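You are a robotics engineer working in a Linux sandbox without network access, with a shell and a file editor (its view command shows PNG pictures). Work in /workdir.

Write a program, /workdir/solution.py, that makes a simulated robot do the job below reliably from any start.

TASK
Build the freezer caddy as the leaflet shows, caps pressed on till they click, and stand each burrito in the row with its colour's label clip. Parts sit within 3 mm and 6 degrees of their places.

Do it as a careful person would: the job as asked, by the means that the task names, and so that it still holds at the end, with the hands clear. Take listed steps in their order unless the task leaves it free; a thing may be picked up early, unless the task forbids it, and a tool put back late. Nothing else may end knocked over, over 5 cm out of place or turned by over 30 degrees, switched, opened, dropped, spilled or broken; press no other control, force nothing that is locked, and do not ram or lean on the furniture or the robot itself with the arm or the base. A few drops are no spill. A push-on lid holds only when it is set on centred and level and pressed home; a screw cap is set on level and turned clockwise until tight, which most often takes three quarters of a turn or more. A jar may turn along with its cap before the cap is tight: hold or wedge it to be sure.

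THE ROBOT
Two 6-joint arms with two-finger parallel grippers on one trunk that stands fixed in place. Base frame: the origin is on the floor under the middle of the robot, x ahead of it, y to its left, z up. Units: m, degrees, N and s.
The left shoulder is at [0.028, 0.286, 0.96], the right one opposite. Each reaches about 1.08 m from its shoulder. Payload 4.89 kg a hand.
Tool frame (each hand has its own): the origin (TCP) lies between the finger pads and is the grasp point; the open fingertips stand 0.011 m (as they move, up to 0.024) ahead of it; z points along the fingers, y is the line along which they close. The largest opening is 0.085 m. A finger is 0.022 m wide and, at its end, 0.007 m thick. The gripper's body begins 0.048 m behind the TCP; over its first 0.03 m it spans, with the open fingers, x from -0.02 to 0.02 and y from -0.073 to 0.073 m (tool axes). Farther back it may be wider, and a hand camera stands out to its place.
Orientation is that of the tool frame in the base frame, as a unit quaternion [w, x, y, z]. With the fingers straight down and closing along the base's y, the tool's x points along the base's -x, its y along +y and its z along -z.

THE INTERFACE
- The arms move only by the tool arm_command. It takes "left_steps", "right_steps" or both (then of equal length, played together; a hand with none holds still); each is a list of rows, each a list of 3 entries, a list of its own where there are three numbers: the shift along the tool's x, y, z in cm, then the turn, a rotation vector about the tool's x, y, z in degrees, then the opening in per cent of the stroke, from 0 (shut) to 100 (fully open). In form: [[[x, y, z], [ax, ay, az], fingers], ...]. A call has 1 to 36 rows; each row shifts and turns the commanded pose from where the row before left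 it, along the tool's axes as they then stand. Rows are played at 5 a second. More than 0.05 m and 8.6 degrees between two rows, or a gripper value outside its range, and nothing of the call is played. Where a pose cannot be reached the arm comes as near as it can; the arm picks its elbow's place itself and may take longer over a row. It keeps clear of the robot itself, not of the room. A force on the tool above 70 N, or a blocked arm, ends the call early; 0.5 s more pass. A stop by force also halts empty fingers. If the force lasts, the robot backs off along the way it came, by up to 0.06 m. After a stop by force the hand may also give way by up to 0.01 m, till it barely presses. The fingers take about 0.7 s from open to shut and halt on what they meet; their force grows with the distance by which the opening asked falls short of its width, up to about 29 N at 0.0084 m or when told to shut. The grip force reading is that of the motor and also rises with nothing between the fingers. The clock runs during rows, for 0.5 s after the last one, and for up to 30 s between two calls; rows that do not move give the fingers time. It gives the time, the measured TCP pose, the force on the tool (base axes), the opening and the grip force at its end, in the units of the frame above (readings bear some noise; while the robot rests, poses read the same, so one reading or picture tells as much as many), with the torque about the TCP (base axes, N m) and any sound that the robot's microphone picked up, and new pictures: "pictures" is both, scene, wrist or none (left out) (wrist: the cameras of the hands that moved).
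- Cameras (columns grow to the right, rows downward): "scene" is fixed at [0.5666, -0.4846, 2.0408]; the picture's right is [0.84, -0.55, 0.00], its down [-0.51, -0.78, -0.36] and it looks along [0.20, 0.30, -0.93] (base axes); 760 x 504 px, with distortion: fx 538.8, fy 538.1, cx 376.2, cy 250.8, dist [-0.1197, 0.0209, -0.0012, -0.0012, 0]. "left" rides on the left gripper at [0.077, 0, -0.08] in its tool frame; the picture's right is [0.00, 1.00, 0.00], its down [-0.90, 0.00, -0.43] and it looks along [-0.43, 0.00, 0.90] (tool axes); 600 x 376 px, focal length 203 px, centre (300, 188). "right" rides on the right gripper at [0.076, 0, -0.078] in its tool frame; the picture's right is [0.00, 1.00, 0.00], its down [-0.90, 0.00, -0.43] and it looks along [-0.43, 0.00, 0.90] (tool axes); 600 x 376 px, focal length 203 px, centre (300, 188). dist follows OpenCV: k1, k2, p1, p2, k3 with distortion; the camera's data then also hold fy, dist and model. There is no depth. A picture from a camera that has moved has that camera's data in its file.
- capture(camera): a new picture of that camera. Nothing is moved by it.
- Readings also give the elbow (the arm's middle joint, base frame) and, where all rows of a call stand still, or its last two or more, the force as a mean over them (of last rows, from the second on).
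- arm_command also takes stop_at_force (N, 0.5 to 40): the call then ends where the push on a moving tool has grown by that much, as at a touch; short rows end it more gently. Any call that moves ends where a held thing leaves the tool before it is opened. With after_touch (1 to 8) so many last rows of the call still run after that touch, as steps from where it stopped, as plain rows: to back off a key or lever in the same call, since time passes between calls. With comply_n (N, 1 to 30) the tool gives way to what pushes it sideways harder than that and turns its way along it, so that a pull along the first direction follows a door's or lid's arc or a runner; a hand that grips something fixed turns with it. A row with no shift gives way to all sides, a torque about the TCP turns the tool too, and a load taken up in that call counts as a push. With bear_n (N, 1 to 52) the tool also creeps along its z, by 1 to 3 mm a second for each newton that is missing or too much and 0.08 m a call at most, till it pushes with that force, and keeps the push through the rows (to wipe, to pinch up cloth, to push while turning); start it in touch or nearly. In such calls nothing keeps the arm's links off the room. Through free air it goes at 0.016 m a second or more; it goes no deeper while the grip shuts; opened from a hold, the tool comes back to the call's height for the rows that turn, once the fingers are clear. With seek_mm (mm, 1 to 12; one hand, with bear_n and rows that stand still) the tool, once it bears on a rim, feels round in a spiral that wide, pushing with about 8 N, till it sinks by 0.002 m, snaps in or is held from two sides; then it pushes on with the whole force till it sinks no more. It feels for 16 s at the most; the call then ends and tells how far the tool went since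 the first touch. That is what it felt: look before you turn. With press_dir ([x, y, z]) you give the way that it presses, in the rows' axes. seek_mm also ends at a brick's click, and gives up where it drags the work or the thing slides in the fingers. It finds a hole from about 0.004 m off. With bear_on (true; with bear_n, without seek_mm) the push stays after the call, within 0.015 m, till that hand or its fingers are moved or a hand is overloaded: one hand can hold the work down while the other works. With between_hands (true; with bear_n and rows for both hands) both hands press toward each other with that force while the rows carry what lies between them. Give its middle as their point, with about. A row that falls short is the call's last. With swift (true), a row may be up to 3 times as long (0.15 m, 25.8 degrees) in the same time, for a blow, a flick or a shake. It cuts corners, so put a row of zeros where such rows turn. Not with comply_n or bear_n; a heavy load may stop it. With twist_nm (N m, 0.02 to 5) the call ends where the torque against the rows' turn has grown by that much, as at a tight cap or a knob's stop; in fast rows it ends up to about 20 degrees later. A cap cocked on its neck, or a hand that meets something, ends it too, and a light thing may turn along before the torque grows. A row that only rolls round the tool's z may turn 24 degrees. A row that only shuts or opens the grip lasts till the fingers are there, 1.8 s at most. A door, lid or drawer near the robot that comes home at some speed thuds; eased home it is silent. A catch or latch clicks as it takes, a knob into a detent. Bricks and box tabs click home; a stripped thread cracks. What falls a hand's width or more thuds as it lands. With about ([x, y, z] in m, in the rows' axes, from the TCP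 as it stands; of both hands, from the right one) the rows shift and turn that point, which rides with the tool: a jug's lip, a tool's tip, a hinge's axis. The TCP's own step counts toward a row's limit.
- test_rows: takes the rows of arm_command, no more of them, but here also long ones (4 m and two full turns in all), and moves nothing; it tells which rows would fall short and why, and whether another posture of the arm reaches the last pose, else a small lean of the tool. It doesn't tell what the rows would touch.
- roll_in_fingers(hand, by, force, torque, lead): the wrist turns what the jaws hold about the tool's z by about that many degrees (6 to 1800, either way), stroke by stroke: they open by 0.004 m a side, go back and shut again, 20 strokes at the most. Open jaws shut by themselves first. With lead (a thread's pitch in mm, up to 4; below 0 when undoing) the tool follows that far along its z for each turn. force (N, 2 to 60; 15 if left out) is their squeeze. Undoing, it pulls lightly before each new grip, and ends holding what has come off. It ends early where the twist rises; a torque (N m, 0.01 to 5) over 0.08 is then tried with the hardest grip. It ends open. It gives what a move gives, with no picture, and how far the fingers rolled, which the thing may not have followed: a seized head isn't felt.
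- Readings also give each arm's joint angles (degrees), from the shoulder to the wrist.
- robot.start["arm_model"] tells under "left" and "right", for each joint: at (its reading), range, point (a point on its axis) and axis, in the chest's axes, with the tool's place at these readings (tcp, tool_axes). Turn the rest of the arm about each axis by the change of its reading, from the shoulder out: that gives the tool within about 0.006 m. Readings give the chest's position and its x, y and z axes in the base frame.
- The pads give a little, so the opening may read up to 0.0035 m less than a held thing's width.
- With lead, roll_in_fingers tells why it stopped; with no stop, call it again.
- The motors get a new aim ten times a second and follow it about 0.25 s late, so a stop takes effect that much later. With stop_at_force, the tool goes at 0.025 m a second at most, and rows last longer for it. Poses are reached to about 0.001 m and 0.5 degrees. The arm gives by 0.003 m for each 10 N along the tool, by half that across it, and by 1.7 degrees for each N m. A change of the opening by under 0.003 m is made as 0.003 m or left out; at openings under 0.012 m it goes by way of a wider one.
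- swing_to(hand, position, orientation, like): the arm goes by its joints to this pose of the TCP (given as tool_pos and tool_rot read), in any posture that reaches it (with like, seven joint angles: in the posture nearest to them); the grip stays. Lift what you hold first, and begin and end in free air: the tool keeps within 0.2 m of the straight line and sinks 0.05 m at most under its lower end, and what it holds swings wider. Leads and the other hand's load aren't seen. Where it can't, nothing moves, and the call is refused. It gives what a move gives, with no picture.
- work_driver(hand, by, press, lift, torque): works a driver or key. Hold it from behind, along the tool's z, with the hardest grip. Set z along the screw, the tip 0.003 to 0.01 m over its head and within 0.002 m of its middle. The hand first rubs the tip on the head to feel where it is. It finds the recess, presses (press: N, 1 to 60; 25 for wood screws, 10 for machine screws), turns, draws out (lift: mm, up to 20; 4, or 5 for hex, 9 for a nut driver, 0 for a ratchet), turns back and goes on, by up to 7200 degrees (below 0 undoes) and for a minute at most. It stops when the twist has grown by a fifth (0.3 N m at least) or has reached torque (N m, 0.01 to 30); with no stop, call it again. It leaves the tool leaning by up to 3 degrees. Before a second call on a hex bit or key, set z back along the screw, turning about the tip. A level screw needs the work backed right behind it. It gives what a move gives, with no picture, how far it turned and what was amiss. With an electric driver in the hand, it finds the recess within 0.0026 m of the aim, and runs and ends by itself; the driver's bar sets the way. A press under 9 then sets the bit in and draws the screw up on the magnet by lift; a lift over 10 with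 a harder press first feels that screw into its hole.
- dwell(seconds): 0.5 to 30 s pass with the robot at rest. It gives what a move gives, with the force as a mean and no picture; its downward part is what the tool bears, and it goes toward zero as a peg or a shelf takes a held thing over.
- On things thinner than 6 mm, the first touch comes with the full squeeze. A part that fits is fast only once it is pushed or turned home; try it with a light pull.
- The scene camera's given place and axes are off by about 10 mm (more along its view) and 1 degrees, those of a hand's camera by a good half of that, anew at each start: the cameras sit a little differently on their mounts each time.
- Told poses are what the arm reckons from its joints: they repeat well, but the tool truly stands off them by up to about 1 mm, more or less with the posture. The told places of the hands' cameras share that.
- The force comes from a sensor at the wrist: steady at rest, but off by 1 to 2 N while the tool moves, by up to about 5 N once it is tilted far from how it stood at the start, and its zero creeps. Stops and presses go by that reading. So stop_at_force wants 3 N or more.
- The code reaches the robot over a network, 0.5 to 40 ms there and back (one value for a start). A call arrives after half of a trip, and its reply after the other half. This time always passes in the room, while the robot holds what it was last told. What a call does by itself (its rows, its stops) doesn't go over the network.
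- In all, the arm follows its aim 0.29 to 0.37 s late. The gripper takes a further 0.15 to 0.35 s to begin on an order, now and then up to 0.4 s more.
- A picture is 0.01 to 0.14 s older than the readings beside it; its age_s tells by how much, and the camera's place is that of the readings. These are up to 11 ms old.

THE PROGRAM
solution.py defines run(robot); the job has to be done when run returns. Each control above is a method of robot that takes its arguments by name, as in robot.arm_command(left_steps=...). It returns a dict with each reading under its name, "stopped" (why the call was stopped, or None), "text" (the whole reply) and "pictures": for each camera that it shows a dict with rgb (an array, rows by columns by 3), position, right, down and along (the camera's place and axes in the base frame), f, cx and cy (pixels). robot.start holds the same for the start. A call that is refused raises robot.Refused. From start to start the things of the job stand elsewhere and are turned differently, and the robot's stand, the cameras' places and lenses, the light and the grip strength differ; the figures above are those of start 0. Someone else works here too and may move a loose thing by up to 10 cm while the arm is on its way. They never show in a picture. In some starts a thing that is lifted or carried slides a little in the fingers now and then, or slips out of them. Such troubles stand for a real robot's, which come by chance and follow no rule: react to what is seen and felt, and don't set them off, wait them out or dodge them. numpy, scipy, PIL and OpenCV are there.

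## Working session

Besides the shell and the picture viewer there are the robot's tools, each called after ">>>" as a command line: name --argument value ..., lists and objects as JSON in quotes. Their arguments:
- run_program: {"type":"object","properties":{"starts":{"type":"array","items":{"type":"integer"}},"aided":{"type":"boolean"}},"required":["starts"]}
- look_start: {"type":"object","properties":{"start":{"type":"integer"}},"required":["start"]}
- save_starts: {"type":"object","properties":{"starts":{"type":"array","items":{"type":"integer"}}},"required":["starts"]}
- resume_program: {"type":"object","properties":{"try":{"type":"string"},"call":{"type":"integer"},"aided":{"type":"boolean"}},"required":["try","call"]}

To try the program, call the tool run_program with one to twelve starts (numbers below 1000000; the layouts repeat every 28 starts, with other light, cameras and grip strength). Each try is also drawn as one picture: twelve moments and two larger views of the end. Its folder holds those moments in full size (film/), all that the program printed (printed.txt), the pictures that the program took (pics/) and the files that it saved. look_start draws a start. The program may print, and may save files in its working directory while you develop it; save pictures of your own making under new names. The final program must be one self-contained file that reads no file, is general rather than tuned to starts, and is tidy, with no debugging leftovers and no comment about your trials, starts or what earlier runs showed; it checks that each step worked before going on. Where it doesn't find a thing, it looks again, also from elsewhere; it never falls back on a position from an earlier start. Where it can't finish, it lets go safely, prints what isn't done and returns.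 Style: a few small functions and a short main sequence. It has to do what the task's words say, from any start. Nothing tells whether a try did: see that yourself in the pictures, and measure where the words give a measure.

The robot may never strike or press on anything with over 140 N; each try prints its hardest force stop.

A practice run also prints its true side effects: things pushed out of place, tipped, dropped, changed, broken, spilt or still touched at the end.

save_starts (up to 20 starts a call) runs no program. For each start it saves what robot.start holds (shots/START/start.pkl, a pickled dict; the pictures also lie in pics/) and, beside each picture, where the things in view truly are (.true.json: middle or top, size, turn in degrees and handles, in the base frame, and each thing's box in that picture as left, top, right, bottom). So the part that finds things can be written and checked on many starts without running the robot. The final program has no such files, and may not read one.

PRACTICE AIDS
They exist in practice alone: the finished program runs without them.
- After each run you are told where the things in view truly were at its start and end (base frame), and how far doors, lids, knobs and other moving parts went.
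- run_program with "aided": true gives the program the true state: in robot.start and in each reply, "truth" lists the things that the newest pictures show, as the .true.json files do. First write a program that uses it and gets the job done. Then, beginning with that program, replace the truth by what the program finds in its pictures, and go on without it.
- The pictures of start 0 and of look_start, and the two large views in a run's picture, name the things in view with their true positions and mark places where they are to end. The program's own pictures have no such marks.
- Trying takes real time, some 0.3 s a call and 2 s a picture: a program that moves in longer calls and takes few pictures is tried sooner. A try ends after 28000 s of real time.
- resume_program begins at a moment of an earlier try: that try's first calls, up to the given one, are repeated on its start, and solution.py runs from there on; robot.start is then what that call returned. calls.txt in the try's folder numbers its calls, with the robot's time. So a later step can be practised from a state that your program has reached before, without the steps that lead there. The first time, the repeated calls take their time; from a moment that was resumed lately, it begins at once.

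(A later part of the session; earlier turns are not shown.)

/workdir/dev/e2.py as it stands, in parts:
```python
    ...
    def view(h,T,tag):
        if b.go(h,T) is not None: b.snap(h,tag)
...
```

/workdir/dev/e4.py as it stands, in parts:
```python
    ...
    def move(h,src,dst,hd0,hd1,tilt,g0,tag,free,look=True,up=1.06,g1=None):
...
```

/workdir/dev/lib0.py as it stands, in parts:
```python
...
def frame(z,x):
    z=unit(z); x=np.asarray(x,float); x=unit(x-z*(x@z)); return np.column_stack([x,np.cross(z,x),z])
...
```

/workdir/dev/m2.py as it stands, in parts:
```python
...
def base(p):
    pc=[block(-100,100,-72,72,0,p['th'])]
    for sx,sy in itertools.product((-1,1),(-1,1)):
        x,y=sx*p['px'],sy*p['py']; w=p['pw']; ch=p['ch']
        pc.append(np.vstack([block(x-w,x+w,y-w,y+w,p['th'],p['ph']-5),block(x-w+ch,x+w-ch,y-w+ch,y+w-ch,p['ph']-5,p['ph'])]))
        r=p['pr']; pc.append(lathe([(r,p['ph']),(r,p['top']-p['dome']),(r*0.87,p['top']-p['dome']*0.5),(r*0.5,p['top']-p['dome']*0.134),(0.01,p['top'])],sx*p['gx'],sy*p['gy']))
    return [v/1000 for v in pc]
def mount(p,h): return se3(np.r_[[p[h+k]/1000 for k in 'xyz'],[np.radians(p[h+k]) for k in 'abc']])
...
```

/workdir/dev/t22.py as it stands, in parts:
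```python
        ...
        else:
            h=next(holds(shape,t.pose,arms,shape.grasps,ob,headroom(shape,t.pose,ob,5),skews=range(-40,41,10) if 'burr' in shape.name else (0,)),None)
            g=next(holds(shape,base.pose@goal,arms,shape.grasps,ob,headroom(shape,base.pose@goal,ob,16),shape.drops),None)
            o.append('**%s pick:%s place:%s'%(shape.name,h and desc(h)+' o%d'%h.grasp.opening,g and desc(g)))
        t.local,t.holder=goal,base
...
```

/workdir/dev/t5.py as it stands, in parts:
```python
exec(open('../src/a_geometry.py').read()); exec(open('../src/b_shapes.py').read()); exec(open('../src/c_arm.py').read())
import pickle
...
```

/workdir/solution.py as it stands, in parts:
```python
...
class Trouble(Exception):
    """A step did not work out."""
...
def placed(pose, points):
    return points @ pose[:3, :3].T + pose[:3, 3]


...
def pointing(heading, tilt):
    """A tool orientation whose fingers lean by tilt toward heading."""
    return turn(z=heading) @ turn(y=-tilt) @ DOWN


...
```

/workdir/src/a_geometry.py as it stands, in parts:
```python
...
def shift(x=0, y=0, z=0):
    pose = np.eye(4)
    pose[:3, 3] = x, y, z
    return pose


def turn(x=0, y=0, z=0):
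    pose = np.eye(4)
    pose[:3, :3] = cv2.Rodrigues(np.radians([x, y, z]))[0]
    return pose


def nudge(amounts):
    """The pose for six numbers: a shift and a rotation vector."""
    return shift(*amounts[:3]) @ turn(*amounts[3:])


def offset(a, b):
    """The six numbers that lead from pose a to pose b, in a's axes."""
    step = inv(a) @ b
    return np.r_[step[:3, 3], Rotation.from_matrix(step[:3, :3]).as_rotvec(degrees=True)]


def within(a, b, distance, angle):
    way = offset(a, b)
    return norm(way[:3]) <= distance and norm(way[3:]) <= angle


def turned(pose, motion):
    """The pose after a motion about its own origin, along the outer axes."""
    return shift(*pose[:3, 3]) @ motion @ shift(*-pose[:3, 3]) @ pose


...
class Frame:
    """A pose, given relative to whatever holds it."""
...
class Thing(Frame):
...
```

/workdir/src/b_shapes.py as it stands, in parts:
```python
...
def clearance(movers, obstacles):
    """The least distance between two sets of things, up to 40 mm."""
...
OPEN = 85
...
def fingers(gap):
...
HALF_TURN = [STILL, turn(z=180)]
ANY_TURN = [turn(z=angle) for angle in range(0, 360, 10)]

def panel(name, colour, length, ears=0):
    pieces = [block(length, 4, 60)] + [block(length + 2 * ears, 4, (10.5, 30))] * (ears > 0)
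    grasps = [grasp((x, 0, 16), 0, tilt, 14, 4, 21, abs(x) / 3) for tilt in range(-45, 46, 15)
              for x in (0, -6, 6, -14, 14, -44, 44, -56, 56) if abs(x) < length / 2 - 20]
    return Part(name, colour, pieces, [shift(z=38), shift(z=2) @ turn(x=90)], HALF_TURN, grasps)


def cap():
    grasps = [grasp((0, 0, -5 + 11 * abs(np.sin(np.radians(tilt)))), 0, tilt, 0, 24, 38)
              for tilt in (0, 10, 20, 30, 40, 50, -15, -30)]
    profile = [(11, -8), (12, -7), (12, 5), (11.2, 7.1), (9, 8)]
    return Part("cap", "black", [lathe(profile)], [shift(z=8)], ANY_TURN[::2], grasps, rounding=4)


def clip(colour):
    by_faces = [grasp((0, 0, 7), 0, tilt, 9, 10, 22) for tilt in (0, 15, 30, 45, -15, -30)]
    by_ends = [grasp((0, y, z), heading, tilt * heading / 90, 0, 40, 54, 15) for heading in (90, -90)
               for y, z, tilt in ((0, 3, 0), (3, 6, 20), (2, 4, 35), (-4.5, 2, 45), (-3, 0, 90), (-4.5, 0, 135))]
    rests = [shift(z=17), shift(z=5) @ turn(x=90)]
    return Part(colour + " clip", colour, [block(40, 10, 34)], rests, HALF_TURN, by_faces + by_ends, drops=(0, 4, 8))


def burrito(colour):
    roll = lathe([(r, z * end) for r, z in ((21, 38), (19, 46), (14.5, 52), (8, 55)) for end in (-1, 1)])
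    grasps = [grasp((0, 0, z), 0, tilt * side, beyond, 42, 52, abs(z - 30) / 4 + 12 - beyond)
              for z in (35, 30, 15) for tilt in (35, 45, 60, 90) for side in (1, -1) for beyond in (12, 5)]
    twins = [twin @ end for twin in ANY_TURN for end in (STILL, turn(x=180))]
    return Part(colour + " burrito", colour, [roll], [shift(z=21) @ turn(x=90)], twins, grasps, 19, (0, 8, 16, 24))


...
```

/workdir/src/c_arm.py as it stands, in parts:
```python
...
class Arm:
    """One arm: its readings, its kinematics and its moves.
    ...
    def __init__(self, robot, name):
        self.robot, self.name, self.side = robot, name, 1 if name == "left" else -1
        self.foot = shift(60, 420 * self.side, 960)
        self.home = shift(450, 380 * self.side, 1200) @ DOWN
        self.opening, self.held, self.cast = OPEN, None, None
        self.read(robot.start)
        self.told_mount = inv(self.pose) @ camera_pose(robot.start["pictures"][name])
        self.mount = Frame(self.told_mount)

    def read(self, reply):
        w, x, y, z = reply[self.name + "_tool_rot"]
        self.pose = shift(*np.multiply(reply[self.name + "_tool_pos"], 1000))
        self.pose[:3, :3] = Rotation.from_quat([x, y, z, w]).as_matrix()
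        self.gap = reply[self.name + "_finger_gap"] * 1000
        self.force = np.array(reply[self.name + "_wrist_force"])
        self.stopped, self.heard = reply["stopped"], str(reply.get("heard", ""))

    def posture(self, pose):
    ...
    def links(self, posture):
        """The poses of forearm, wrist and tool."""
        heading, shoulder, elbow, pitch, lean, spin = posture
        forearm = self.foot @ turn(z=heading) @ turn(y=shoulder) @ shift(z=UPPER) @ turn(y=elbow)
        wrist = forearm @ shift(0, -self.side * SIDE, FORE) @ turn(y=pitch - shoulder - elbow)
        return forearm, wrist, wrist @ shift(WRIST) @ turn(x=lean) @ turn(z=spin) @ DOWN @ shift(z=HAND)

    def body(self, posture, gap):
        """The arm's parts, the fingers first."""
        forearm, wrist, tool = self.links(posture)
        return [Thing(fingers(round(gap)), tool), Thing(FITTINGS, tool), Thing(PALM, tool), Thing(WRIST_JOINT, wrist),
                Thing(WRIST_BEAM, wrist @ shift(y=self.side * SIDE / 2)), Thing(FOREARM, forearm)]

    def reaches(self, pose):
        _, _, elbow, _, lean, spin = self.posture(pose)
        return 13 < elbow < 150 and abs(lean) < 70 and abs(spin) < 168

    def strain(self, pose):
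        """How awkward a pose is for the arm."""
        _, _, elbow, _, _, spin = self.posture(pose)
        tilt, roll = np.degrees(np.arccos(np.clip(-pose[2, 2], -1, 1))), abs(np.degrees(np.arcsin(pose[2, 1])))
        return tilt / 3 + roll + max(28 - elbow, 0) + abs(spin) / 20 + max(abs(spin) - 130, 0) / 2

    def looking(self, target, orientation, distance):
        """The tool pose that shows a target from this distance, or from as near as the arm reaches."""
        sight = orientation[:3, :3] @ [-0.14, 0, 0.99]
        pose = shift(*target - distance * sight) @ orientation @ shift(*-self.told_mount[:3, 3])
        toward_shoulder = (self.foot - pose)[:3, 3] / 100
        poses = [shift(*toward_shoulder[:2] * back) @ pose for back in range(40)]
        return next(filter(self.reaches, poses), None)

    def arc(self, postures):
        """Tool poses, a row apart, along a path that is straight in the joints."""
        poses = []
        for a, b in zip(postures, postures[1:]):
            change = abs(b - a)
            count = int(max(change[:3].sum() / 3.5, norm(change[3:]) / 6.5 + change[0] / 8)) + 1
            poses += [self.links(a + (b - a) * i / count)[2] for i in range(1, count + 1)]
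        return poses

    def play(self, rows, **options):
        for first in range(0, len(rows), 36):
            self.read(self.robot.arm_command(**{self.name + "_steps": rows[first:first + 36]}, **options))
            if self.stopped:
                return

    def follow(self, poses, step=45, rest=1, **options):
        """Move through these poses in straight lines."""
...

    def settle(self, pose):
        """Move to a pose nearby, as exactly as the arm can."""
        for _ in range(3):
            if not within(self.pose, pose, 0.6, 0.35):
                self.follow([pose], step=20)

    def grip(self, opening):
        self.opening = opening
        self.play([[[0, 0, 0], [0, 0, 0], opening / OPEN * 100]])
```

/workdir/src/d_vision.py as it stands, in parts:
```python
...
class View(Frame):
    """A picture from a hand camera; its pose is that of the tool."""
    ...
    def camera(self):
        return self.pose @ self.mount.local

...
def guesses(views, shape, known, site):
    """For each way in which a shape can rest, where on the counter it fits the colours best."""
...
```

```bash
cd /workdir; python - <<'E'
import re
p='src/b_shapes.py'; s=open(p).read()
s=s.replace('''    grasps = [grasp((x, 0, 16), 0, tilt, 14, 4, 21, abs(x) / 3) for tilt in range(-45, 46, 15)
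              for x in (0, -6, 6, -14, 14, -44, 44, -56, 56) if abs(x) < length / 2 - 20]
''','''    grasps = [grasp((x * (np.sign(tilt) or 1), 0, 30 - depth), 0, tilt, depth, 4, 21, abs(x) / 4 + 14 - depth)
              for tilt in (0, 15, -15, 25, -25, 35, -35, 45, -45) for x in (0, 6, -12, -24, -51, -60)
              for depth in (14, 8) if abs(x) < length / 2 - 20]
''')
s=s.replace("grasp((0, 0, 7), 0, tilt, 9, 10, 22)","grasp((0, 0, 9), 0, tilt, 8, 10, 22)")
s=s.replace('''abs(z - 30) / 4 + 12 - beyond)
              for z in (35, 30, 15) for tilt in (35, 45, 60, 90) for side in (1, -1) for beyond in (12, 5)]''','''abs(z - 30) / 4 + 12 - beyond)
              for z in (35, 28, 10) for tilt in (30, 37, 45, 60, 90) for side in (1, -1) for beyond in (12, 6)]''')
s=s.replace("range(0, 360, 10)]","range(0, 360, 15)]").replace("ANY_TURN[::2]","ANY_TURN")
open(p,'w').write(s)
p='src/c_arm.py'; s=open(p).read()
s=s.replace("return tilt / 3 + roll +","return tilt / 6 + tilt ** 2 / 200 + roll +")
open(p,'w').write(s)
E
cat > src/e_plan.py <<'E'


# ---------------------------------------------------------------- planning

# pose is the part's, turned to suit the grasp; the empty hand comes from or goes to away, the full one to above
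Hold = namedtuple("Hold", "cost arm grasp pose tool away above")


def headroom(shape, pose, obstacles, margin):
    """How far a part has to rise from this pose to be clear of everything."""
    return next((lift for lift in range(10, 150, 5)
                 if clearance([Thing(shape, shift(z=lift) @ pose)], obstacles) >= margin), 150)


def room(arm, tool, gap, obstacles):
    """The arm's clearance in a pose; its larger parts are known less exactly than the fingers."""
    hand, *links = arm.body(arm.posture(tool), gap)
    return min(clearance([hand], obstacles), clearance(links, obstacles) - 5)


def stances(shape, pose, arm, grasp, lift, drops=(0,), skews=(0,), roll=0.2):
    """The ways in which an arm reaches a part with one grasp, the easiest first."""
    found = []
    for level in (pose @ twin @ grasp.pose for twin in shape.twins):
        if level[2, 2] > -0.45 or abs(level[2, 1]) > max(roll, shape.rounding / 36):
            continue
        for drop, skew in product(drops, skews):
            tool = shift(z=drop) @ turned(level @ shift(z=15), turn(z=skew)) @ shift(z=-15)
            above = shift(z=lift - drop) @ tool
            away = next(filter(arm.reaches, (tool @ shift(z=-back) for back in (80, 60, 40))), None)
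            if away is not None and arm.reaches(above) and arm.reaches(tool):
                found.append(Hold(grasp.cost + arm.strain(tool) + drop + abs(skew), arm,
                                  grasp._replace(opening=min(grasp.opening + abs(skew), OPEN)),
                                  tool @ inv(grasp.pose), tool, away, above))
    return sorted(found, key=lambda hold: hold.cost)


def roomy(holds, obstacles):
    """The best of these holds among those that touch nothing on the way in and out."""
    best = None
    for hold in holds:
        if best and hold.cost >= best.cost:
            break
        poses = [(hold.tool @ nudge(offset(hold.tool, hold.away) * i / 3), hold.grasp.opening) for i in range(4)]
        poses += [(hold.tool @ nudge(offset(hold.tool, hold.above) * i / 2), hold.grasp.width) for i in range(3)]
        least = 40
        for tool, gap in poses:
            least = min(least, room(hold.arm, tool, gap, obstacles)) if least > 1 else least
        cost = hold.cost + 3 * max(5 - least, 0)
        if least > 1 and (not best or cost < best.cost):
            best = hold._replace(cost=cost)
    return best


def best_pair(choices, first_obstacles, then_obstacles):
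    """From pairs of lists of holds, the best two that go together."""
    best, least = None, np.inf
    for takes, leaves in sorted(filter(all, choices), key=lambda pair: pair[0][0].cost + pair[1][0].cost):
        if takes[0].cost + leaves[0].cost >= least:
            break
        take = roomy(takes, first_obstacles)
        leave = take and roomy(leaves, then_obstacles)
        if leave and take.cost + leave.cost < least:
            best, least = (take, leave), take.cost + leave.cost
    return best


def direct(shape, start, goal, arms, obstacles, drops=(0,), skews=(0,)):
    """The best holds, with one grasp, for taking a part at start and leaving it at goal."""
    lift, hover = headroom(shape, start, obstacles, 5), headroom(shape, goal, obstacles, 14)
    takes = [(arm, grasp, stances(shape, start, arm, grasp, lift, skews=skews))
             for arm, grasp in product(arms, shape.grasps)]
    return best_pair([(found, stances(shape, goal, arm, grasp, hover, drops)) for arm, grasp, found in takes if found],
                     obstacles, obstacles)
E
cd dev; python - <<'E'
s=open('t22.py').read()
a=s.index("            h=next(holds"); b=s.index("            o.append('**")
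s=s[:a]+'''            lf=headroom(shape,t.pose,ob,5)
            h=roomy(sorted([h for a in arms for g in shape.grasps for h in stances(shape,t.pose,a,g,lf,skews=range(-40,41,10) if 'burr' in shape.name else (0,))],key=lambda h:h.cost),ob); g=None
'''+s[b:]
open('t22.py','w').write(s)
E
(OMP_NUM_THREADS=1 python t22.py 0 19 > o1.txt &  OMP_NUM_THREADS=1 python t22.py 11 22 > o2.txt; wait); cat o1.txt o2.txt
```

```text
0 22 spL c21 [t25 r0 e91 s-70 > t25 r0 e43 s-56 d0]; spL c6 [t0 r0 e67 s-65 > t0 r0 e39 s-48 d0]; epR c4 [t0 r0 e50 s72 > t0 r0 e38 s5 d0]; epL c5 [t0 r0 e84 s-61 > t0 r0 e48 s35 d0]; sdR c10 [t0 r0 e60 s-68 > t0 r0 e37 s-3 d0]; sdR c4 [t0 r0 e44 s-69 > t0 r0 e36 s1 d0]; ldR c16 [t15 r0 e29 s-74 > t15 r0 e39 s94 d0]; ccL c14 [t10 r0 e90 s-4 > t10 r0 e46 s19 d0]; ccL c12 [t10 r0 e83 s-1 > t10 r0 e70 s-8 d0]; ccR c15 [t10 r0 e87 s-33 > t10 r0 e30 s21 d0]; ccR c12 [t10 r0 e91 s2 > t10 r0 e68 s6 d0]; rcR c9 [t0 r0 e76 s17 > t0 r0 e50 s89 d4]; gcL c28 [t30 r0 e29 s-26 > t30 r0 e47 s-56 d0]; rbL c43 [t45 r-0 e87 s-48 > t45 r0 e55 s43 d0]; rbL c51 [t45 r-0 e76 s-49 > t45 r0 e82 s-3 d8]; rbL c40 [t45 r-0 e39 s-36 > t45 r0 e91 s-21 d0]; gbR c53 [t45 r0 e82 s111 > t45 r0 e74 s-4 d8]; gbR c63 [t45 r-0 e65 s109 > t45 r0 e70 s44 d16]; **green burrito pick:t53 r0 e28 s-128 o85 place:None
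19 20 spL c20 [t15 r0 e83 s-78 > t15 r0 e34 s-63 d0]; spL c6 [t0 r0 e64 s-73 > t0 r0 e47 s-55 d0]; epR c18 [t25 r0 e34 s73 > t25 r0 e52 s-1 d0]; epL c5 [t0 r0 e84 s-71 > t0 r0 e50 s27 d0]; sdR c19 [t25 r0 e41 s-89 > t25 r0 e43 s-8 d0]; sdL c54 [t35 r0 e26 s-48 > t35 r0 e67 s36 d0]; ldL c94 [t45 r0 e31 s130 > t45 r0 e77 s113 d0]; ccL c13 [t10 r0 e94 s2 > t10 r0 e48 s11 d0]; ccL c12 [t10 r0 e88 s5 > t10 r0 e73 s-1 d0]; ccL c27 [t20 r0 e91 s-7 > t20 r0 e23 s-10 d0]; ccR c14 [t10 r0 e73 s42 > t10 r0 e46 s-1 d0]; rcL c8 [t0 r0 e41 s34 > t0 r0 e42 s-55 d4]; gcL c18 [t15 r0 e74 s22 > t15 r0 e26 s-63 d0]; rbL c43 [t45 r-0 e97 s-67 > t45 r0 e66 s35 d0]; rbL c52 [t45 r0 e102 s68 > t45 r0 e86 s-11 d8]; rbL c41 [t53 r-0 e40 s-44 > t37 r0 e87 s-31 d0]; gbR c50 [t45 r-0 e32 s-49 > t45 r0 e50 s-8 d8]; gbR c62 [t45 r-0 e45 s99 > t45 r0 e50 s37 d16]; gbR c98 [t47 r-15 e24 s115 > t45 r0 e59 s25 d8]
11 18 spL c30 [t35 r0 e88 s-68 > t35 r0 e37 s-53 d0]; spL c13 [t15 r0 e67 s-66 > t15 r0 e42 s-49 d0]; epR c12 [t15 r0 e58 s80 > t15 r0 e56 s8 d0]; epR c11 [t15 r0 e43 s81 > t15 r0 e50 s-3 d0]; sdR c11 [t15 r0 e56 s-75 > t15 r0 e53 s1 d0]; sdR c10 [t0 r0 e35 s-73 > t0 r0 e33 s4 d0]; ldR c69 [t45 r0 e23 s97 > t45 r0 e31 s-70 d0]; ccL c17 [t10 r0 e80 s-2 > t10 r0 e28 s5 d0]; ccL c12 [t10 r0 e72 s0 > t10 r0 e58 s-6 d0]; ccR c21 [t20 r0 e95 s-14 > t20 r0 e41 s24 d0]; ccR c12 [t10 r0 e88 s6 > t10 r0 e62 s9 d0]; rcR c11 [t0 r0 e83 s-57 > t0 r0 e44 s-87 d4]; gcL c34 [t30 r0 e32 s25 > t30 r0 e26 s-54 d0]; rbL c43 [t45 r-0 e81 s-48 > t45 r0 e37 s44 d0]; rbL c51 [t30 r-0 e60 s-54 > t60 r0 e79 s-2 d8]; rbL c48 [t30 r-0 e88 s-38 > t60 r0 e69 s109 d0]; gbR c52 [t45 r0 e72 s106 > t45 r0 e72 s-1 d8]; gbR c63 [t45 r-0 e58 s118 > t45 r0 e56 s-42 d16]; gbR c110 [t47 r15 e17 s-35 > t45 r0 e53 s-107 d16]
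22 22 spL c14 [t15 r0 e88 s-74 > t15 r0 e41 s-60 d0]; spL c6 [t0 r0 e71 s-71 > t0 r0 e52 s-52 d0]; epR c11 [t15 r0 e45 s72 > t15 r0 e54 s1 d0]; epL c5 [t0 r0 e88 s-68 > t0 r0 e57 s30 d0]; sdR c12 [t15 r0 e56 s-84 > t15 r0 e45 s-7 d0]; sdR c12 [t15 r0 e40 s-84 > t15 r0 e50 s-3 d0]; ldL c77 [t35 r0 e26 s131 > t35 r0 e78 s117 d0]; ccL c13 [t0 r0 e87 s-9 > t0 r0 e38 s-2 d0]; ccL c12 [t10 r0 e91 s-6 > t10 r0 e77 s3 d0]; ccR c21 [t20 r0 e89 s-24 > t20 r0 e40 s16 d0]; ccR c12 [t10 r0 e84 s-4 > t10 r0 e60 s1 d0]; **red clip pick:None place:None; gcR c53 [t20 r0 e95 s5 > t20 r0 e31 s-5 d4]; rbL c42 [t53 r0 e118 s54 > t37 r0 e63 s41 d0]; rbL c52 [t45 r-0 e82 s-55 > t45 r0 e90 s-8 d8]; rbL c42 [t53 r0 e72 s61 > t37 r0 e91 s-27 d0]; gbR c42 [t53 r-0 e43 s-41 > t37 r0 e58 s-8 d0]; gbR c63 [t45 r-0 e60 s102 > t45 r0 e63 s39 d16]; **green burrito pick:t45 r0 e24 s-21 o82 place:None
```

```bash
cd /workdir/dev; (OMP_NUM_THREADS=1 python t22.py `seq 0 13` > o1.txt &  OMP_NUM_THREADS=1 python t22.py `seq 14 27` > o2.txt; wait); cat o1.txt o2.txt
```

```text
0 21 **green burrito pick:t53 r0 e28 s-128 o85 place:None
1 22 **green clip pick:t30 r0 e40 s28 o22 place:None
2 21 ldL c77; **green burrito pick:t45 r0 e27 s-110 o82 place:None
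3 25 **green burrito pick:t53 r0 e31 s-120 o82 place:None
4 25 
5 20 
6 20 **green burrito pick:t45 r0 e27 s-32 o85 place:None
7 21 ldL c77
8 24 
9 20 gbR c95
10 20 **green clip pick:t30 r0 e32 s84 o22 place:None; gbR c72
11 18 gbR c110
12 19 
13 20 gbR c92
14 22 rcR c80; **green burrito pick:t33 r15 e16 s-49 o82 place:None
15 22 **red clip pick:t0 r-0 e74 s2 o54 place:None; gbR c72
16 21 **green burrito pick:t33 r15 e26 s-51 o82 place:None
17 24 gcL c103; gbR c91
18 20 **long divider pick:None place:None; **green clip pick:t0 r0 e76 s-59 o54 place:None; gbR c94
19 18 ldL c94; gbR c98
20 22 **green clip pick:t30 r0 e22 s-24 o22 place:None; gbR c96
21 19 
22 21 ldL c77; **red clip pick:None place:None; **green burrito pick:t45 r0 e24 s-21 o82 place:None
23 20 ldL c77; rcL c102; **green clip pick:t30 r0 e36 s35 o22 place:None
24 21 ldL c77; **green burrito pick:t33 r15 e29 s-52 o72 place:None
25 21 **green burrito pick:t33 r15 e24 s-61 o62 place:None
26 23 
27 20 ldL c77; **green burrito pick:t53 r0 e22 s-137 o85 place:None
```

```bash
cd /workdir; cat > src/f_bench.py <<'E'


# ---------------------------------------------------------------- the bench

class Bench:
    """The two arms and what is known of the things on the counter."""

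    def __init__(self, robot):
        self.robot, self.arms = robot, [Arm(robot, "left"), Arm(robot, "right")]
        self.things = [Thing(TOP, shift(z=COUNTER))]
        self.site = shift(800, 0, COUNTER) @ turn(z=-90)  # the middle of the work, with y toward the wall
        self.base = None

    def other(self, arm):
        return self.arms[arm is self.arms[0]]

    def held_by(self, holder):
        return [thing for thing in self.things if thing.holder is holder]

    def loose(self, shape):
        return [thing for thing in self.held_by(None) if thing.shape is shape]

    def without(self, *things):
        return [thing for thing in self.things if thing not in things]

    def margin(self, arm, tool, more=()):
        """The clearance of an arm, and of what it holds, from all else."""
        other, load = self.other(arm), self.held_by(arm)
        movers = arm.body(arm.posture(tool), arm.gap) + [Thing(part.shape, tool @ part.local) for part in load]
        return clearance(movers, [*self.without(*load), *other.body(other.posture(other.pose), other.gap), *more])

    def travel(self, arm, goal):
        """Go by the first route whose clearance grows from that at its two ends."""
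        if within(arm.pose, goal, 2, 1):
            return
        start, end = arm.posture(arm.pose), arm.posture(goal)
        routes = [[start, end]] + [[start, arm.raised(start, z), arm.raised(end, z), end] for z in (1070, 1150, 1250)]
        routes.append([*routes[-1][:2], arm.posture(arm.home), *routes[-1][2:]])
        ends = [(pose[:3, 3], self.margin(arm, pose)) for pose in (arm.pose, goal)]
        for poses in map(arm.arc, routes):
            if all(self.margin(arm, pose) >= min(25, *(0.6 * margin - 1 + norm(pose[:3, 3] - end) / 4 for end, margin in ends))
                   for pose in poses):
                print("   travel", arm.name, len(poses), "rows", [round(e[1]) for e in ends])  #DBG
                return arm.move(poses)
        raise Trouble(f"no free way for the {arm.name} arm")

    def look(self, arm):
        other = self.other(arm)
        return View(arm, self.robot.capture(camera=arm.name)["pictures"][arm.name],
                    other.body(other.posture(other.pose), other.gap))

    def tour(self, arm, stops):
        """Pictures of places (x, y, z in the site's frame) from a side, a tilt and a distance."""
        self.travel(self.other(arm), self.other(arm).home)
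        views = []
        for x, y, z, side, tilt, distance in stops:
            pose = arm.looking(placed(self.site, np.array([-arm.side * x, y, z])),
                               self.site @ pointing(90 - arm.side * side, tilt), distance)
            if pose is not None and self.margin(arm, pose) > 25:
                self.travel(arm, pose)
                views.append(self.look(arm))
        return views
E
cat > src/g_survey.py <<'E'


# ---------------------------------------------------------------- finding things

FIRST_LOOKS = [(100, 0, 0, 0, 25, 430), (200, 0, 0, 30, 15, 450), (0, -80, 0, 15, 10, 450)]
AROUND_BASE = [(0, 0, 30, 0, 10, 270), (0, 0, 30, 80, 15, 280), (0, 0, 30, -60, 20, 280), (0, 0, 30, 45, 55, 280)]
OVER_COUNTER = [(200, -60, 0, 0, 5, 380), (420, 20, 0, 0, 15, 400), (260, 110, 0, 0, 25, 360)]
MATCH = 0.33  # the share of its outline that a thing must show


def fit_base(bench, arm, views):
    """Fit the bare base together with the place of the arm's camera."""
    loose = {bench.base: [10, 10, 2, 0, 0, 4], arm.mount: [6, 6, 10, 1, 1, 1]}
    fit(product(views, [bench.base]), [], loose, (14, 14, 12, 8, 5, 3))
    sights = [(view, thing) for view in views for thing in (bench.base, view.robot_parts[-1])]
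    return fit(sights, [], loose, (5, 3, 2, 1.5, 1.5))[bench.base]


def find_base(bench):
    """Find the base and the leaflet, and calibrate the cameras on the way. Returns the pictures."""
    views = {arm: [] for arm in bench.arms}
    for stop in FIRST_LOOKS:
        for arm in bench.arms:
            views[arm] += bench.tour(arm, [stop])
        pose = next(guesses(sum(views.values(), []), BASE, [], bench.site))
        bench.base = Thing(BASE, max((pose @ twin for twin in HALF_TURN), key=lambda pose: pose[0, 1]))
        if fit(product(sum(views.values(), []), [bench.base]), [], {bench.base: [10, 10, 2, 0, 0, 4]}, (12, 8, 5))[bench.base] > 0.1:
            break
    bench.site = bench.base.pose
    leaflet = Thing(LEAFLET, bench.site @ shift(0, 171) @ turn(x=-30))
    bench.things += [bench.base, leaflet, Thing(LEAFLET_FOOT, turn(x=30), leaflet)]
    for arm in reversed(bench.arms):
        views[arm] += bench.tour(arm, AROUND_BASE)
        match = fit_base(bench, arm, views[arm])
        print("cal", arm.name, round(match, 2), offset(arm.told_mount, arm.mount.local).round(1), offset(bench.site, bench.base.pose).round(1))  #DBG
        if match < MATCH:
            raise Trouble("the caddy's base was not found")
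    return [view for arm in bench.arms for view in views[arm][:-1]]


def refit(views, thing, others, reaches=(6, 4, 3, 2)):
    """Fit a thing that rests on the counter; returns how well it matches."""
    return fit(product(views, [thing]), others, {thing: [5, 5, 3, 1, 1, 4]}, reaches)[thing]


def search(bench, views, shape):
    """Look for one more thing of this shape."""
    poses = list(guesses(views, shape, bench.things, bench.site))
    if shape.colour in ("blue", "white"):
        slots = [rack.pose @ shift(0, y, 38) for rack in bench.loose(RACK) for y in SLOTS]
        poses += [slot for slot in slots if all(norm((thing.pose - slot)[:3, 3]) > 20 for thing in bench.things)]
    matches = {thing: refit(views, thing, bench.things) for thing in (Thing(shape, pose) for pose in poses)}
    best = max(matches, key=matches.get)
    print("  found", shape.name, [round(m, 2) for m in matches.values()], describe(bench, best))  #DBG
    if matches[best] > MATCH:
        bench.things.append(best)


def survey(bench, views=(), side=0):
    """Look over the counter, check what is known and search for what is missing."""
    views = [*views]
    for arm in bench.arms:
        views += bench.tour(arm, [(x, y, z, side, tilt, distance) for x, y, z, _, tilt, distance in OVER_COUNTER])
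    for thing in bench.held_by(None):
        if thing.shape in SEARCH_ORDER and refit(views, thing, bench.things) < MATCH:
            print("  lost", thing.shape.name, describe(bench, thing))  #DBG
            bench.things.remove(thing)
    for shape in dict.fromkeys(SEARCH_ORDER):
        for _ in range(SEARCH_ORDER.count(shape) - sum(thing.shape is shape for thing in bench.things)):
            search(bench, views, shape)
E
cat > src/h_handle.py <<'E'


# ---------------------------------------------------------------- handling

def follow_part(bench, hold, part):
    """Look at the part from just before the grasp; returns the hold for where it is now."""
    before = part.pose
    match = fit([(bench.look(hold.arm), part)], bench.things, {part: [3, 3, 0.3, 0.2, 0.2, 3]})[part]
    print("   before grasp", round(match, 2), offset(before, part.pose).round(1))  #DBG
    if match < MATCH:
        raise Trouble(f"the {part.shape.name} is not where it was")
    motion = part.pose @ inv(before)
    return hold._replace(tool=motion @ hold.tool, away=motion @ hold.away, above=motion @ hold.above)


def take(bench, hold, part):
    """Grasp a part and lift it clear."""
    arm, grasp = hold.arm, hold.grasp
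    bench.travel(bench.other(arm), bench.other(arm).home)
    arm.grip(min(arm.opening, grasp.opening))
    bench.travel(arm, hold.away)
    arm.grip(grasp.opening)
    hold = follow_part(bench, hold, part)
    arm.follow([hold.away, hold.tool], step=5, stop_at_force=8)
    if not arm.stopped:
        arm.settle(hold.tool)
        arm.grip(0)
    print("   gripped", round(arm.gap, 1), arm.stopped, offset(hold.tool, arm.pose).round(1), arm.force)  #DBG
    if arm.opening or not -3.5 < arm.gap - grasp.width < 3 + grasp.opening - 52:
        pass
    if arm.opening or arm.gap < grasp.width - 3.5:
        arm.grip(grasp.opening)
        arm.follow([hold.away], step=15)
        raise Trouble(f"the {part.shape.name} was not grasped")
    part.local, part.holder, arm.grasp = inv(grasp.pose), arm, grasp
    arm.move([hold.above], step=10)


def post_lookout(bench, hold):
    """Bring the free hand's camera to where it sees the held part over its place."""
    arm, lookout = hold.arm, bench.other(hold.arm)
    sweep = [link for tool in (hold.tool, hold.away) for link in arm.body(arm.posture(tool), hold.grasp.opening)]
    target = (2 * hold.pose + bench.base.pose)[:3, 3] / 3 + [0, 0, 20]
    for distance, tilt, side in product((260, 320, 400), (55, 45), (45, 30, 60, 15)):
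        pose = lookout.looking(target, bench.site @ pointing(90 - lookout.side * side, tilt), distance)
        if pose is not None and bench.margin(lookout, pose, sweep) > 25:
            print("   lookout", distance, tilt, side)  #DBG
            return bench.travel(lookout, pose)


def inspect(bench, arm, part, play):
    """Refit the caddy and a part from both hands' pictures; returns how well the part matches."""
    own, side = bench.look(arm), bench.look(bench.other(arm))
    built = [thing for thing in bench.held_by(bench.base) if thing is not part and thing.shape.rounding < 10]
    loose = {bench.base: [3, 3, 1, 0, 0, 2], part: play, side: [1.2, 1.2, 1.2, 0.2, 0.2, 0.2]}
    before = [frame.local for frame in loose]  #DBG
    match = fit(product((own, side), [bench.base, *built, part]), bench.things, loose, (8, 5, 3, 2, 1.5))
    print("   inspect", round(match[bench.base], 2), round(match[part], 2), *[offset(b, f.local).round(1) for b, f in zip(before, loose)], truth_error(bench, part))  #DBG
    return match[part]


IN_HAND = [5, 0.3, 5, 0.3, 8, 0.3]
AT_REST = [3, 3, 3, 3, 3, 3]


def insert(bench, hold, part, goal):
    """Lower the held part into its place in the caddy and let go of it there."""
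    arm, seat = hold.arm, Frame(inv(bench.base.pose) @ hold.pose, bench.base)
    lift = (hold.above - hold.tool)[2, 3]
    bench.travel(arm, hold.above)
    post_lookout(bench, hold)
    for attempt in range(4):
        inspect(bench, arm, part, IN_HAND)
        tool = seat.pose @ inv(part.local)
        arm.settle(shift(z=lift) @ tool)
        if part.shape is CAP:
            arm.follow([shift(z=-14) @ tool], step=5, stop_at_force=22)
            home = "snap" in arm.heard
        else:
            arm.follow([shift(z=-3) @ tool, tool], step=5, stop_at_force=6)
            home = (arm.pose - tool)[2, 3] < 2.5
        print("   lowered", home, arm.stopped, arm.heard, offset(tool, arm.pose).round(1), arm.force, round(arm.gap, 1))  #DBG
        if home:
            break
        arm.move([shift(z=lift) @ tool], step=10)
    else:
        raise Trouble(f"the {part.shape.name} does not go home")
    arm.grip(hold.grasp.opening)
    expected = shift(z=(bench.base.pose @ goal - seat.pose)[2, 3]) @ seat.local
    part.local, part.holder = expected, bench.base
    arm.move([arm.pose @ inv(hold.tool) @ hold.away], step=10)
    inspect(bench, arm, part, AT_REST)
    if part.shape.rounding < 10:
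        part.local = expected


def set_down(bench, part, goal):
    """Move a part to a free spot from which it can be taken to its place."""
    shape, obstacles = part.shape, bench.without(part)
    skews = (0, -10, 10, -20, 20, -30, 30, -40, 40) if shape.rounding > 10 else (0,)
    spots = [bench.site @ shift(x, y) for x in range(-440, 441, 40) for y in range(-130, 131, 40)]
    spots = [shift(*(spot - part.pose)[:2, 3]) @ turned(part.pose, turn(z=yaw)) for spot in spots for yaw in range(0, 180, 30)]
    spots = [spot for spot in spots if clearance([Thing(shape, spot)], obstacles[1:]) > 39]
    spots.sort(key=lambda spot: spot[0, 3] + norm((spot - part.pose)[:2, 3]) / 2)
    for spot in spots[:40]:
        plan = direct(shape, spot, goal, bench.arms, obstacles, shape.drops) and direct(shape, part.pose, spot, bench.arms, obstacles, skews=skews)
        if plan:
            break
    else:
        raise Trouble(f"the {shape.name} is out of reach")
    print(" set down", describe(bench, Thing(shape, spot)), *map(describe_hold, plan))  #DBG
    arm, leave = plan[0].arm, plan[1]
    take(bench, plan[0], part)
    bench.travel(arm, leave.above)
    arm.follow([shift(z=-4) @ leave.tool, leave.tool], step=5, stop_at_force=5)
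    arm.grip(plan[0].grasp.opening)
    part.local, part.holder = leave.pose, None
    arm.move([leave.away], step=10)
    print("   set down", refit([bench.look(arm)], part, bench.things, (14, 10, 6, 4, 2)), offset(leave.pose, part.pose).round(1))  #DBG


def install(bench, shape, goal):
    for attempt in range(3):
        parts = bench.loose(shape)
        plans = {part: direct(shape, part.pose, bench.base.pose @ goal, bench.arms, bench.without(part), shape.drops)
                 for part in parts}
        part = min(filter(plans.get, parts), key=lambda part: sum(hold.cost for hold in plans[part]), default=None)
        if part:
            print(shape.name, describe(bench, part), *map(describe_hold, plans[part]))  #DBG
            take(bench, plans[part][0], part)
            return insert(bench, plans[part][1], part, goal)
        if parts:
            set_down(bench, parts[0], bench.base.pose @ goal)
        else:
            survey(bench, side=30)
    raise Trouble(f"no {shape.name}")


def run(robot):
    bench = Bench(robot)
    try:
        survey(bench, find_base(bench))
        for shape, goal in STEPS:
            install(bench, shape, goal)
        for arm in bench.arms:
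            bench.travel(arm, arm.home)
    except Trouble as trouble:
        print("Not done:", trouble)
E
python - <<'E'
p='/workdir/src/c_arm.py'; s=open(p).read()
s=s.replace('''    def arc(self, postures):''','''    def raised(self, posture, height):
        """The posture with the shoulder turned back until the tool is this high."""
        while self.links(posture)[2][2, 3] < height and posture[1] > -30:
            posture = posture - [0, 1, 0, 0, 0, 0]
        return posture

    def arc(self, postures):''')
s=s.replace('''            poses += [self.links(a + (b - a) * i / count)[2] for i in range(1, count + 1)]
''','''            shares = [0.3, *range(1, count), count - 0.3, count] if change.any() else []
            poses += [self.links(a + (b - a) * share / count)[2] for share in shares]
''')
s=s.replace('''        for first in range(0, len(rows), 36):
            self.read(self.robot.arm_command(**{self.name + "_steps": rows[first:first + 36]}, **options))
''','''        self.heard = ""
        for first in range(0, len(rows), 36):
            self.read(self.robot.arm_command(**{self.name + "_steps": rows[first:first + 36]}, **options))
''')
s=s.replace('''self.stopped, self.heard = reply["stopped"], str(reply.get("heard", ""))''','''self.stopped, self.heard = reply["stopped"], self.heard + str(reply.get("heard", ""))''')
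s=s.replace("self.opening, self.held, self.cast = OPEN, None, None",'self.opening, self.grasp, self.cast, self.heard = OPEN, None, None, ""')
s=s.replace('''    def settle(self, pose):''','''    def move(self, poses, step=45):
        """Follow poses through free air."""
        self.follow(poses, step)
        if self.stopped:
            raise Trouble(f"the {self.name} arm stopped: {self.stopped}")

    def settle(self, pose):''')
s=s.replace('''        self.opening = opening
        self.play([[[0, 0, 0], [0, 0, 0], opening / OPEN * 100]])''','''        if opening != self.opening:
            self.opening = opening
            self.play([[[0, 0, 0], [0, 0, 0], opening / OPEN * 100]])''')
open(p,'w').write(s)
E
cat > dev/tail.py <<'E'


# ---- development helpers
import pickle as _pickle, time as _time, traceback as _tb, io as _io
np.set_printoptions(suppress=True, linewidth=200, precision=2)
class _Rec:
    def __init__(s, robot): s.r, s.n, s.start, s.Refused, s.truth, s.t = robot, 0, robot.start, robot.Refused, {}, 0; s.note(robot.start)
    def note(s, r):
        s.t = r.get('time_s', s.t)
        for p in (r.get('pictures') or {}).values(): p['n'] = s.n
        if r.get('truth') is not None: s.truth = r['truth']
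        if r.get('heard'): print('   HEARD', r['heard'], 'call', s.n)
        if r.get('stopped') and 'touch' not in r['stopped']: print('   STOPPED', r['stopped'], 'call', s.n)
        return r
    def arm_command(s, **k): s.n += 1; return s.note(s.r.arm_command(**k))
    def capture(s, **k): s.n += 1; return s.note(s.r.capture(**k))
    def dwell(s, **k): s.n += 1; return s.note(s.r.dwell(**k))
def describe(bench, t):
    P = inv(bench.site) @ t.pose
    up = int(np.argmax(abs(P[2, :3]))); ax = 0 if up == 2 or 'burr' not in t.shape.name else 2
    return '@%d t%d (%.0f %.0f %.0f up%s%s yaw %.0f) %s' % (_R.n, _R.t, *P[:3, 3], '+-'[int(P[2, up] < 0)], 'xyz'[up], np.degrees(np.arctan2(P[1, ax], P[0, ax])), truth_error(bench, t))
def describe_hold(h):
    p = h.arm.posture(h.tool)
    return '[%s c%.0f t%.0f r%.0f e%.0f s%.0f o%.0f g(%.0f %.0f)]' % (h.arm.name[0].upper(), h.cost, np.degrees(np.arccos(min(1, -h.tool[2, 2]))), np.degrees(np.arcsin(h.tool[2, 1])), p[2], p[5], h.grasp.opening, h.grasp.pose[0, 3], h.grasp.pose[2, 3])
def truth_error(bench, t):
    c = [o for o in _R.truth if o['name'].split()[-1] == t.shape.name.split()[-1]]
    if not c: return ''
    o = min(c, key=lambda o: norm(np.multiply(o['centre'], 1000) - t.pose[:3, 3]))
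    return 'TRUE%s tilt %s' % (((np.multiply(o['centre'], 1000) - t.pose[:3, 3]) @ bench.site[:3, :3]).round(1), o.get('tilt'))
class _P(_pickle.Pickler):
    def persistent_id(s, o):
        if isinstance(o, type) and o.__name__ in ('Thing', 'Frame', 'View', 'Arm', 'Bench', 'Grasp', 'Hold'): return ('global', o.__name__)
        if isinstance(o, Shape):
            n = [k for k, v in globals().items() if v is o]
            return ('global', n[0]) if n else ('fingers', [g for g in range(-2, 90) if fingers(g) is o][0])
        if isinstance(o, _Rec): return ('none',)
        if isinstance(o, np.ndarray) and o.size > 20000: return ('none',)
_vi = View.__init__
def _vinit(self, arm, picture, *a):
    _vi(self, arm, picture, *a); self.n, self.arm = picture['n'], arm
    if _B[0] is not None:
        with open('state.pkl', 'ab') as f: _P(f).dump((self.n, self, _B[0]))
View.__init__ = _vinit
_B = [None]; _bi = Bench.__init__
def _binit(self, robot): _bi(self, robot); _B[0] = self
Bench.__init__ = _binit
_run = run
def run(robot):
    global _R
    _R = _Rec(robot); t0 = _time.process_time()
    try: _run(_R)
    except Exception: print(_tb.format_exc())
    print('\n' * 0 + 'END calls', _R.n, 'time', _R.t, 'cpu', round(_time.process_time() - t0))
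E
cat > build.py <<'E'
import glob,sys
s=''.join(open(f).read() for f in sorted(glob.glob('/workdir/src/*.py')))
if 'final' in sys.argv: s=''.join(l for l in s.splitlines(True) if '#DBG' not in l)
else: s+=open('/workdir/dev/tail.py').read()
open('/workdir/solution.py','w').write(s); compile(s,'s','exec'); print(len(s.splitlines()),'lines')
E
python build.py
```

```text
1024 lines
```

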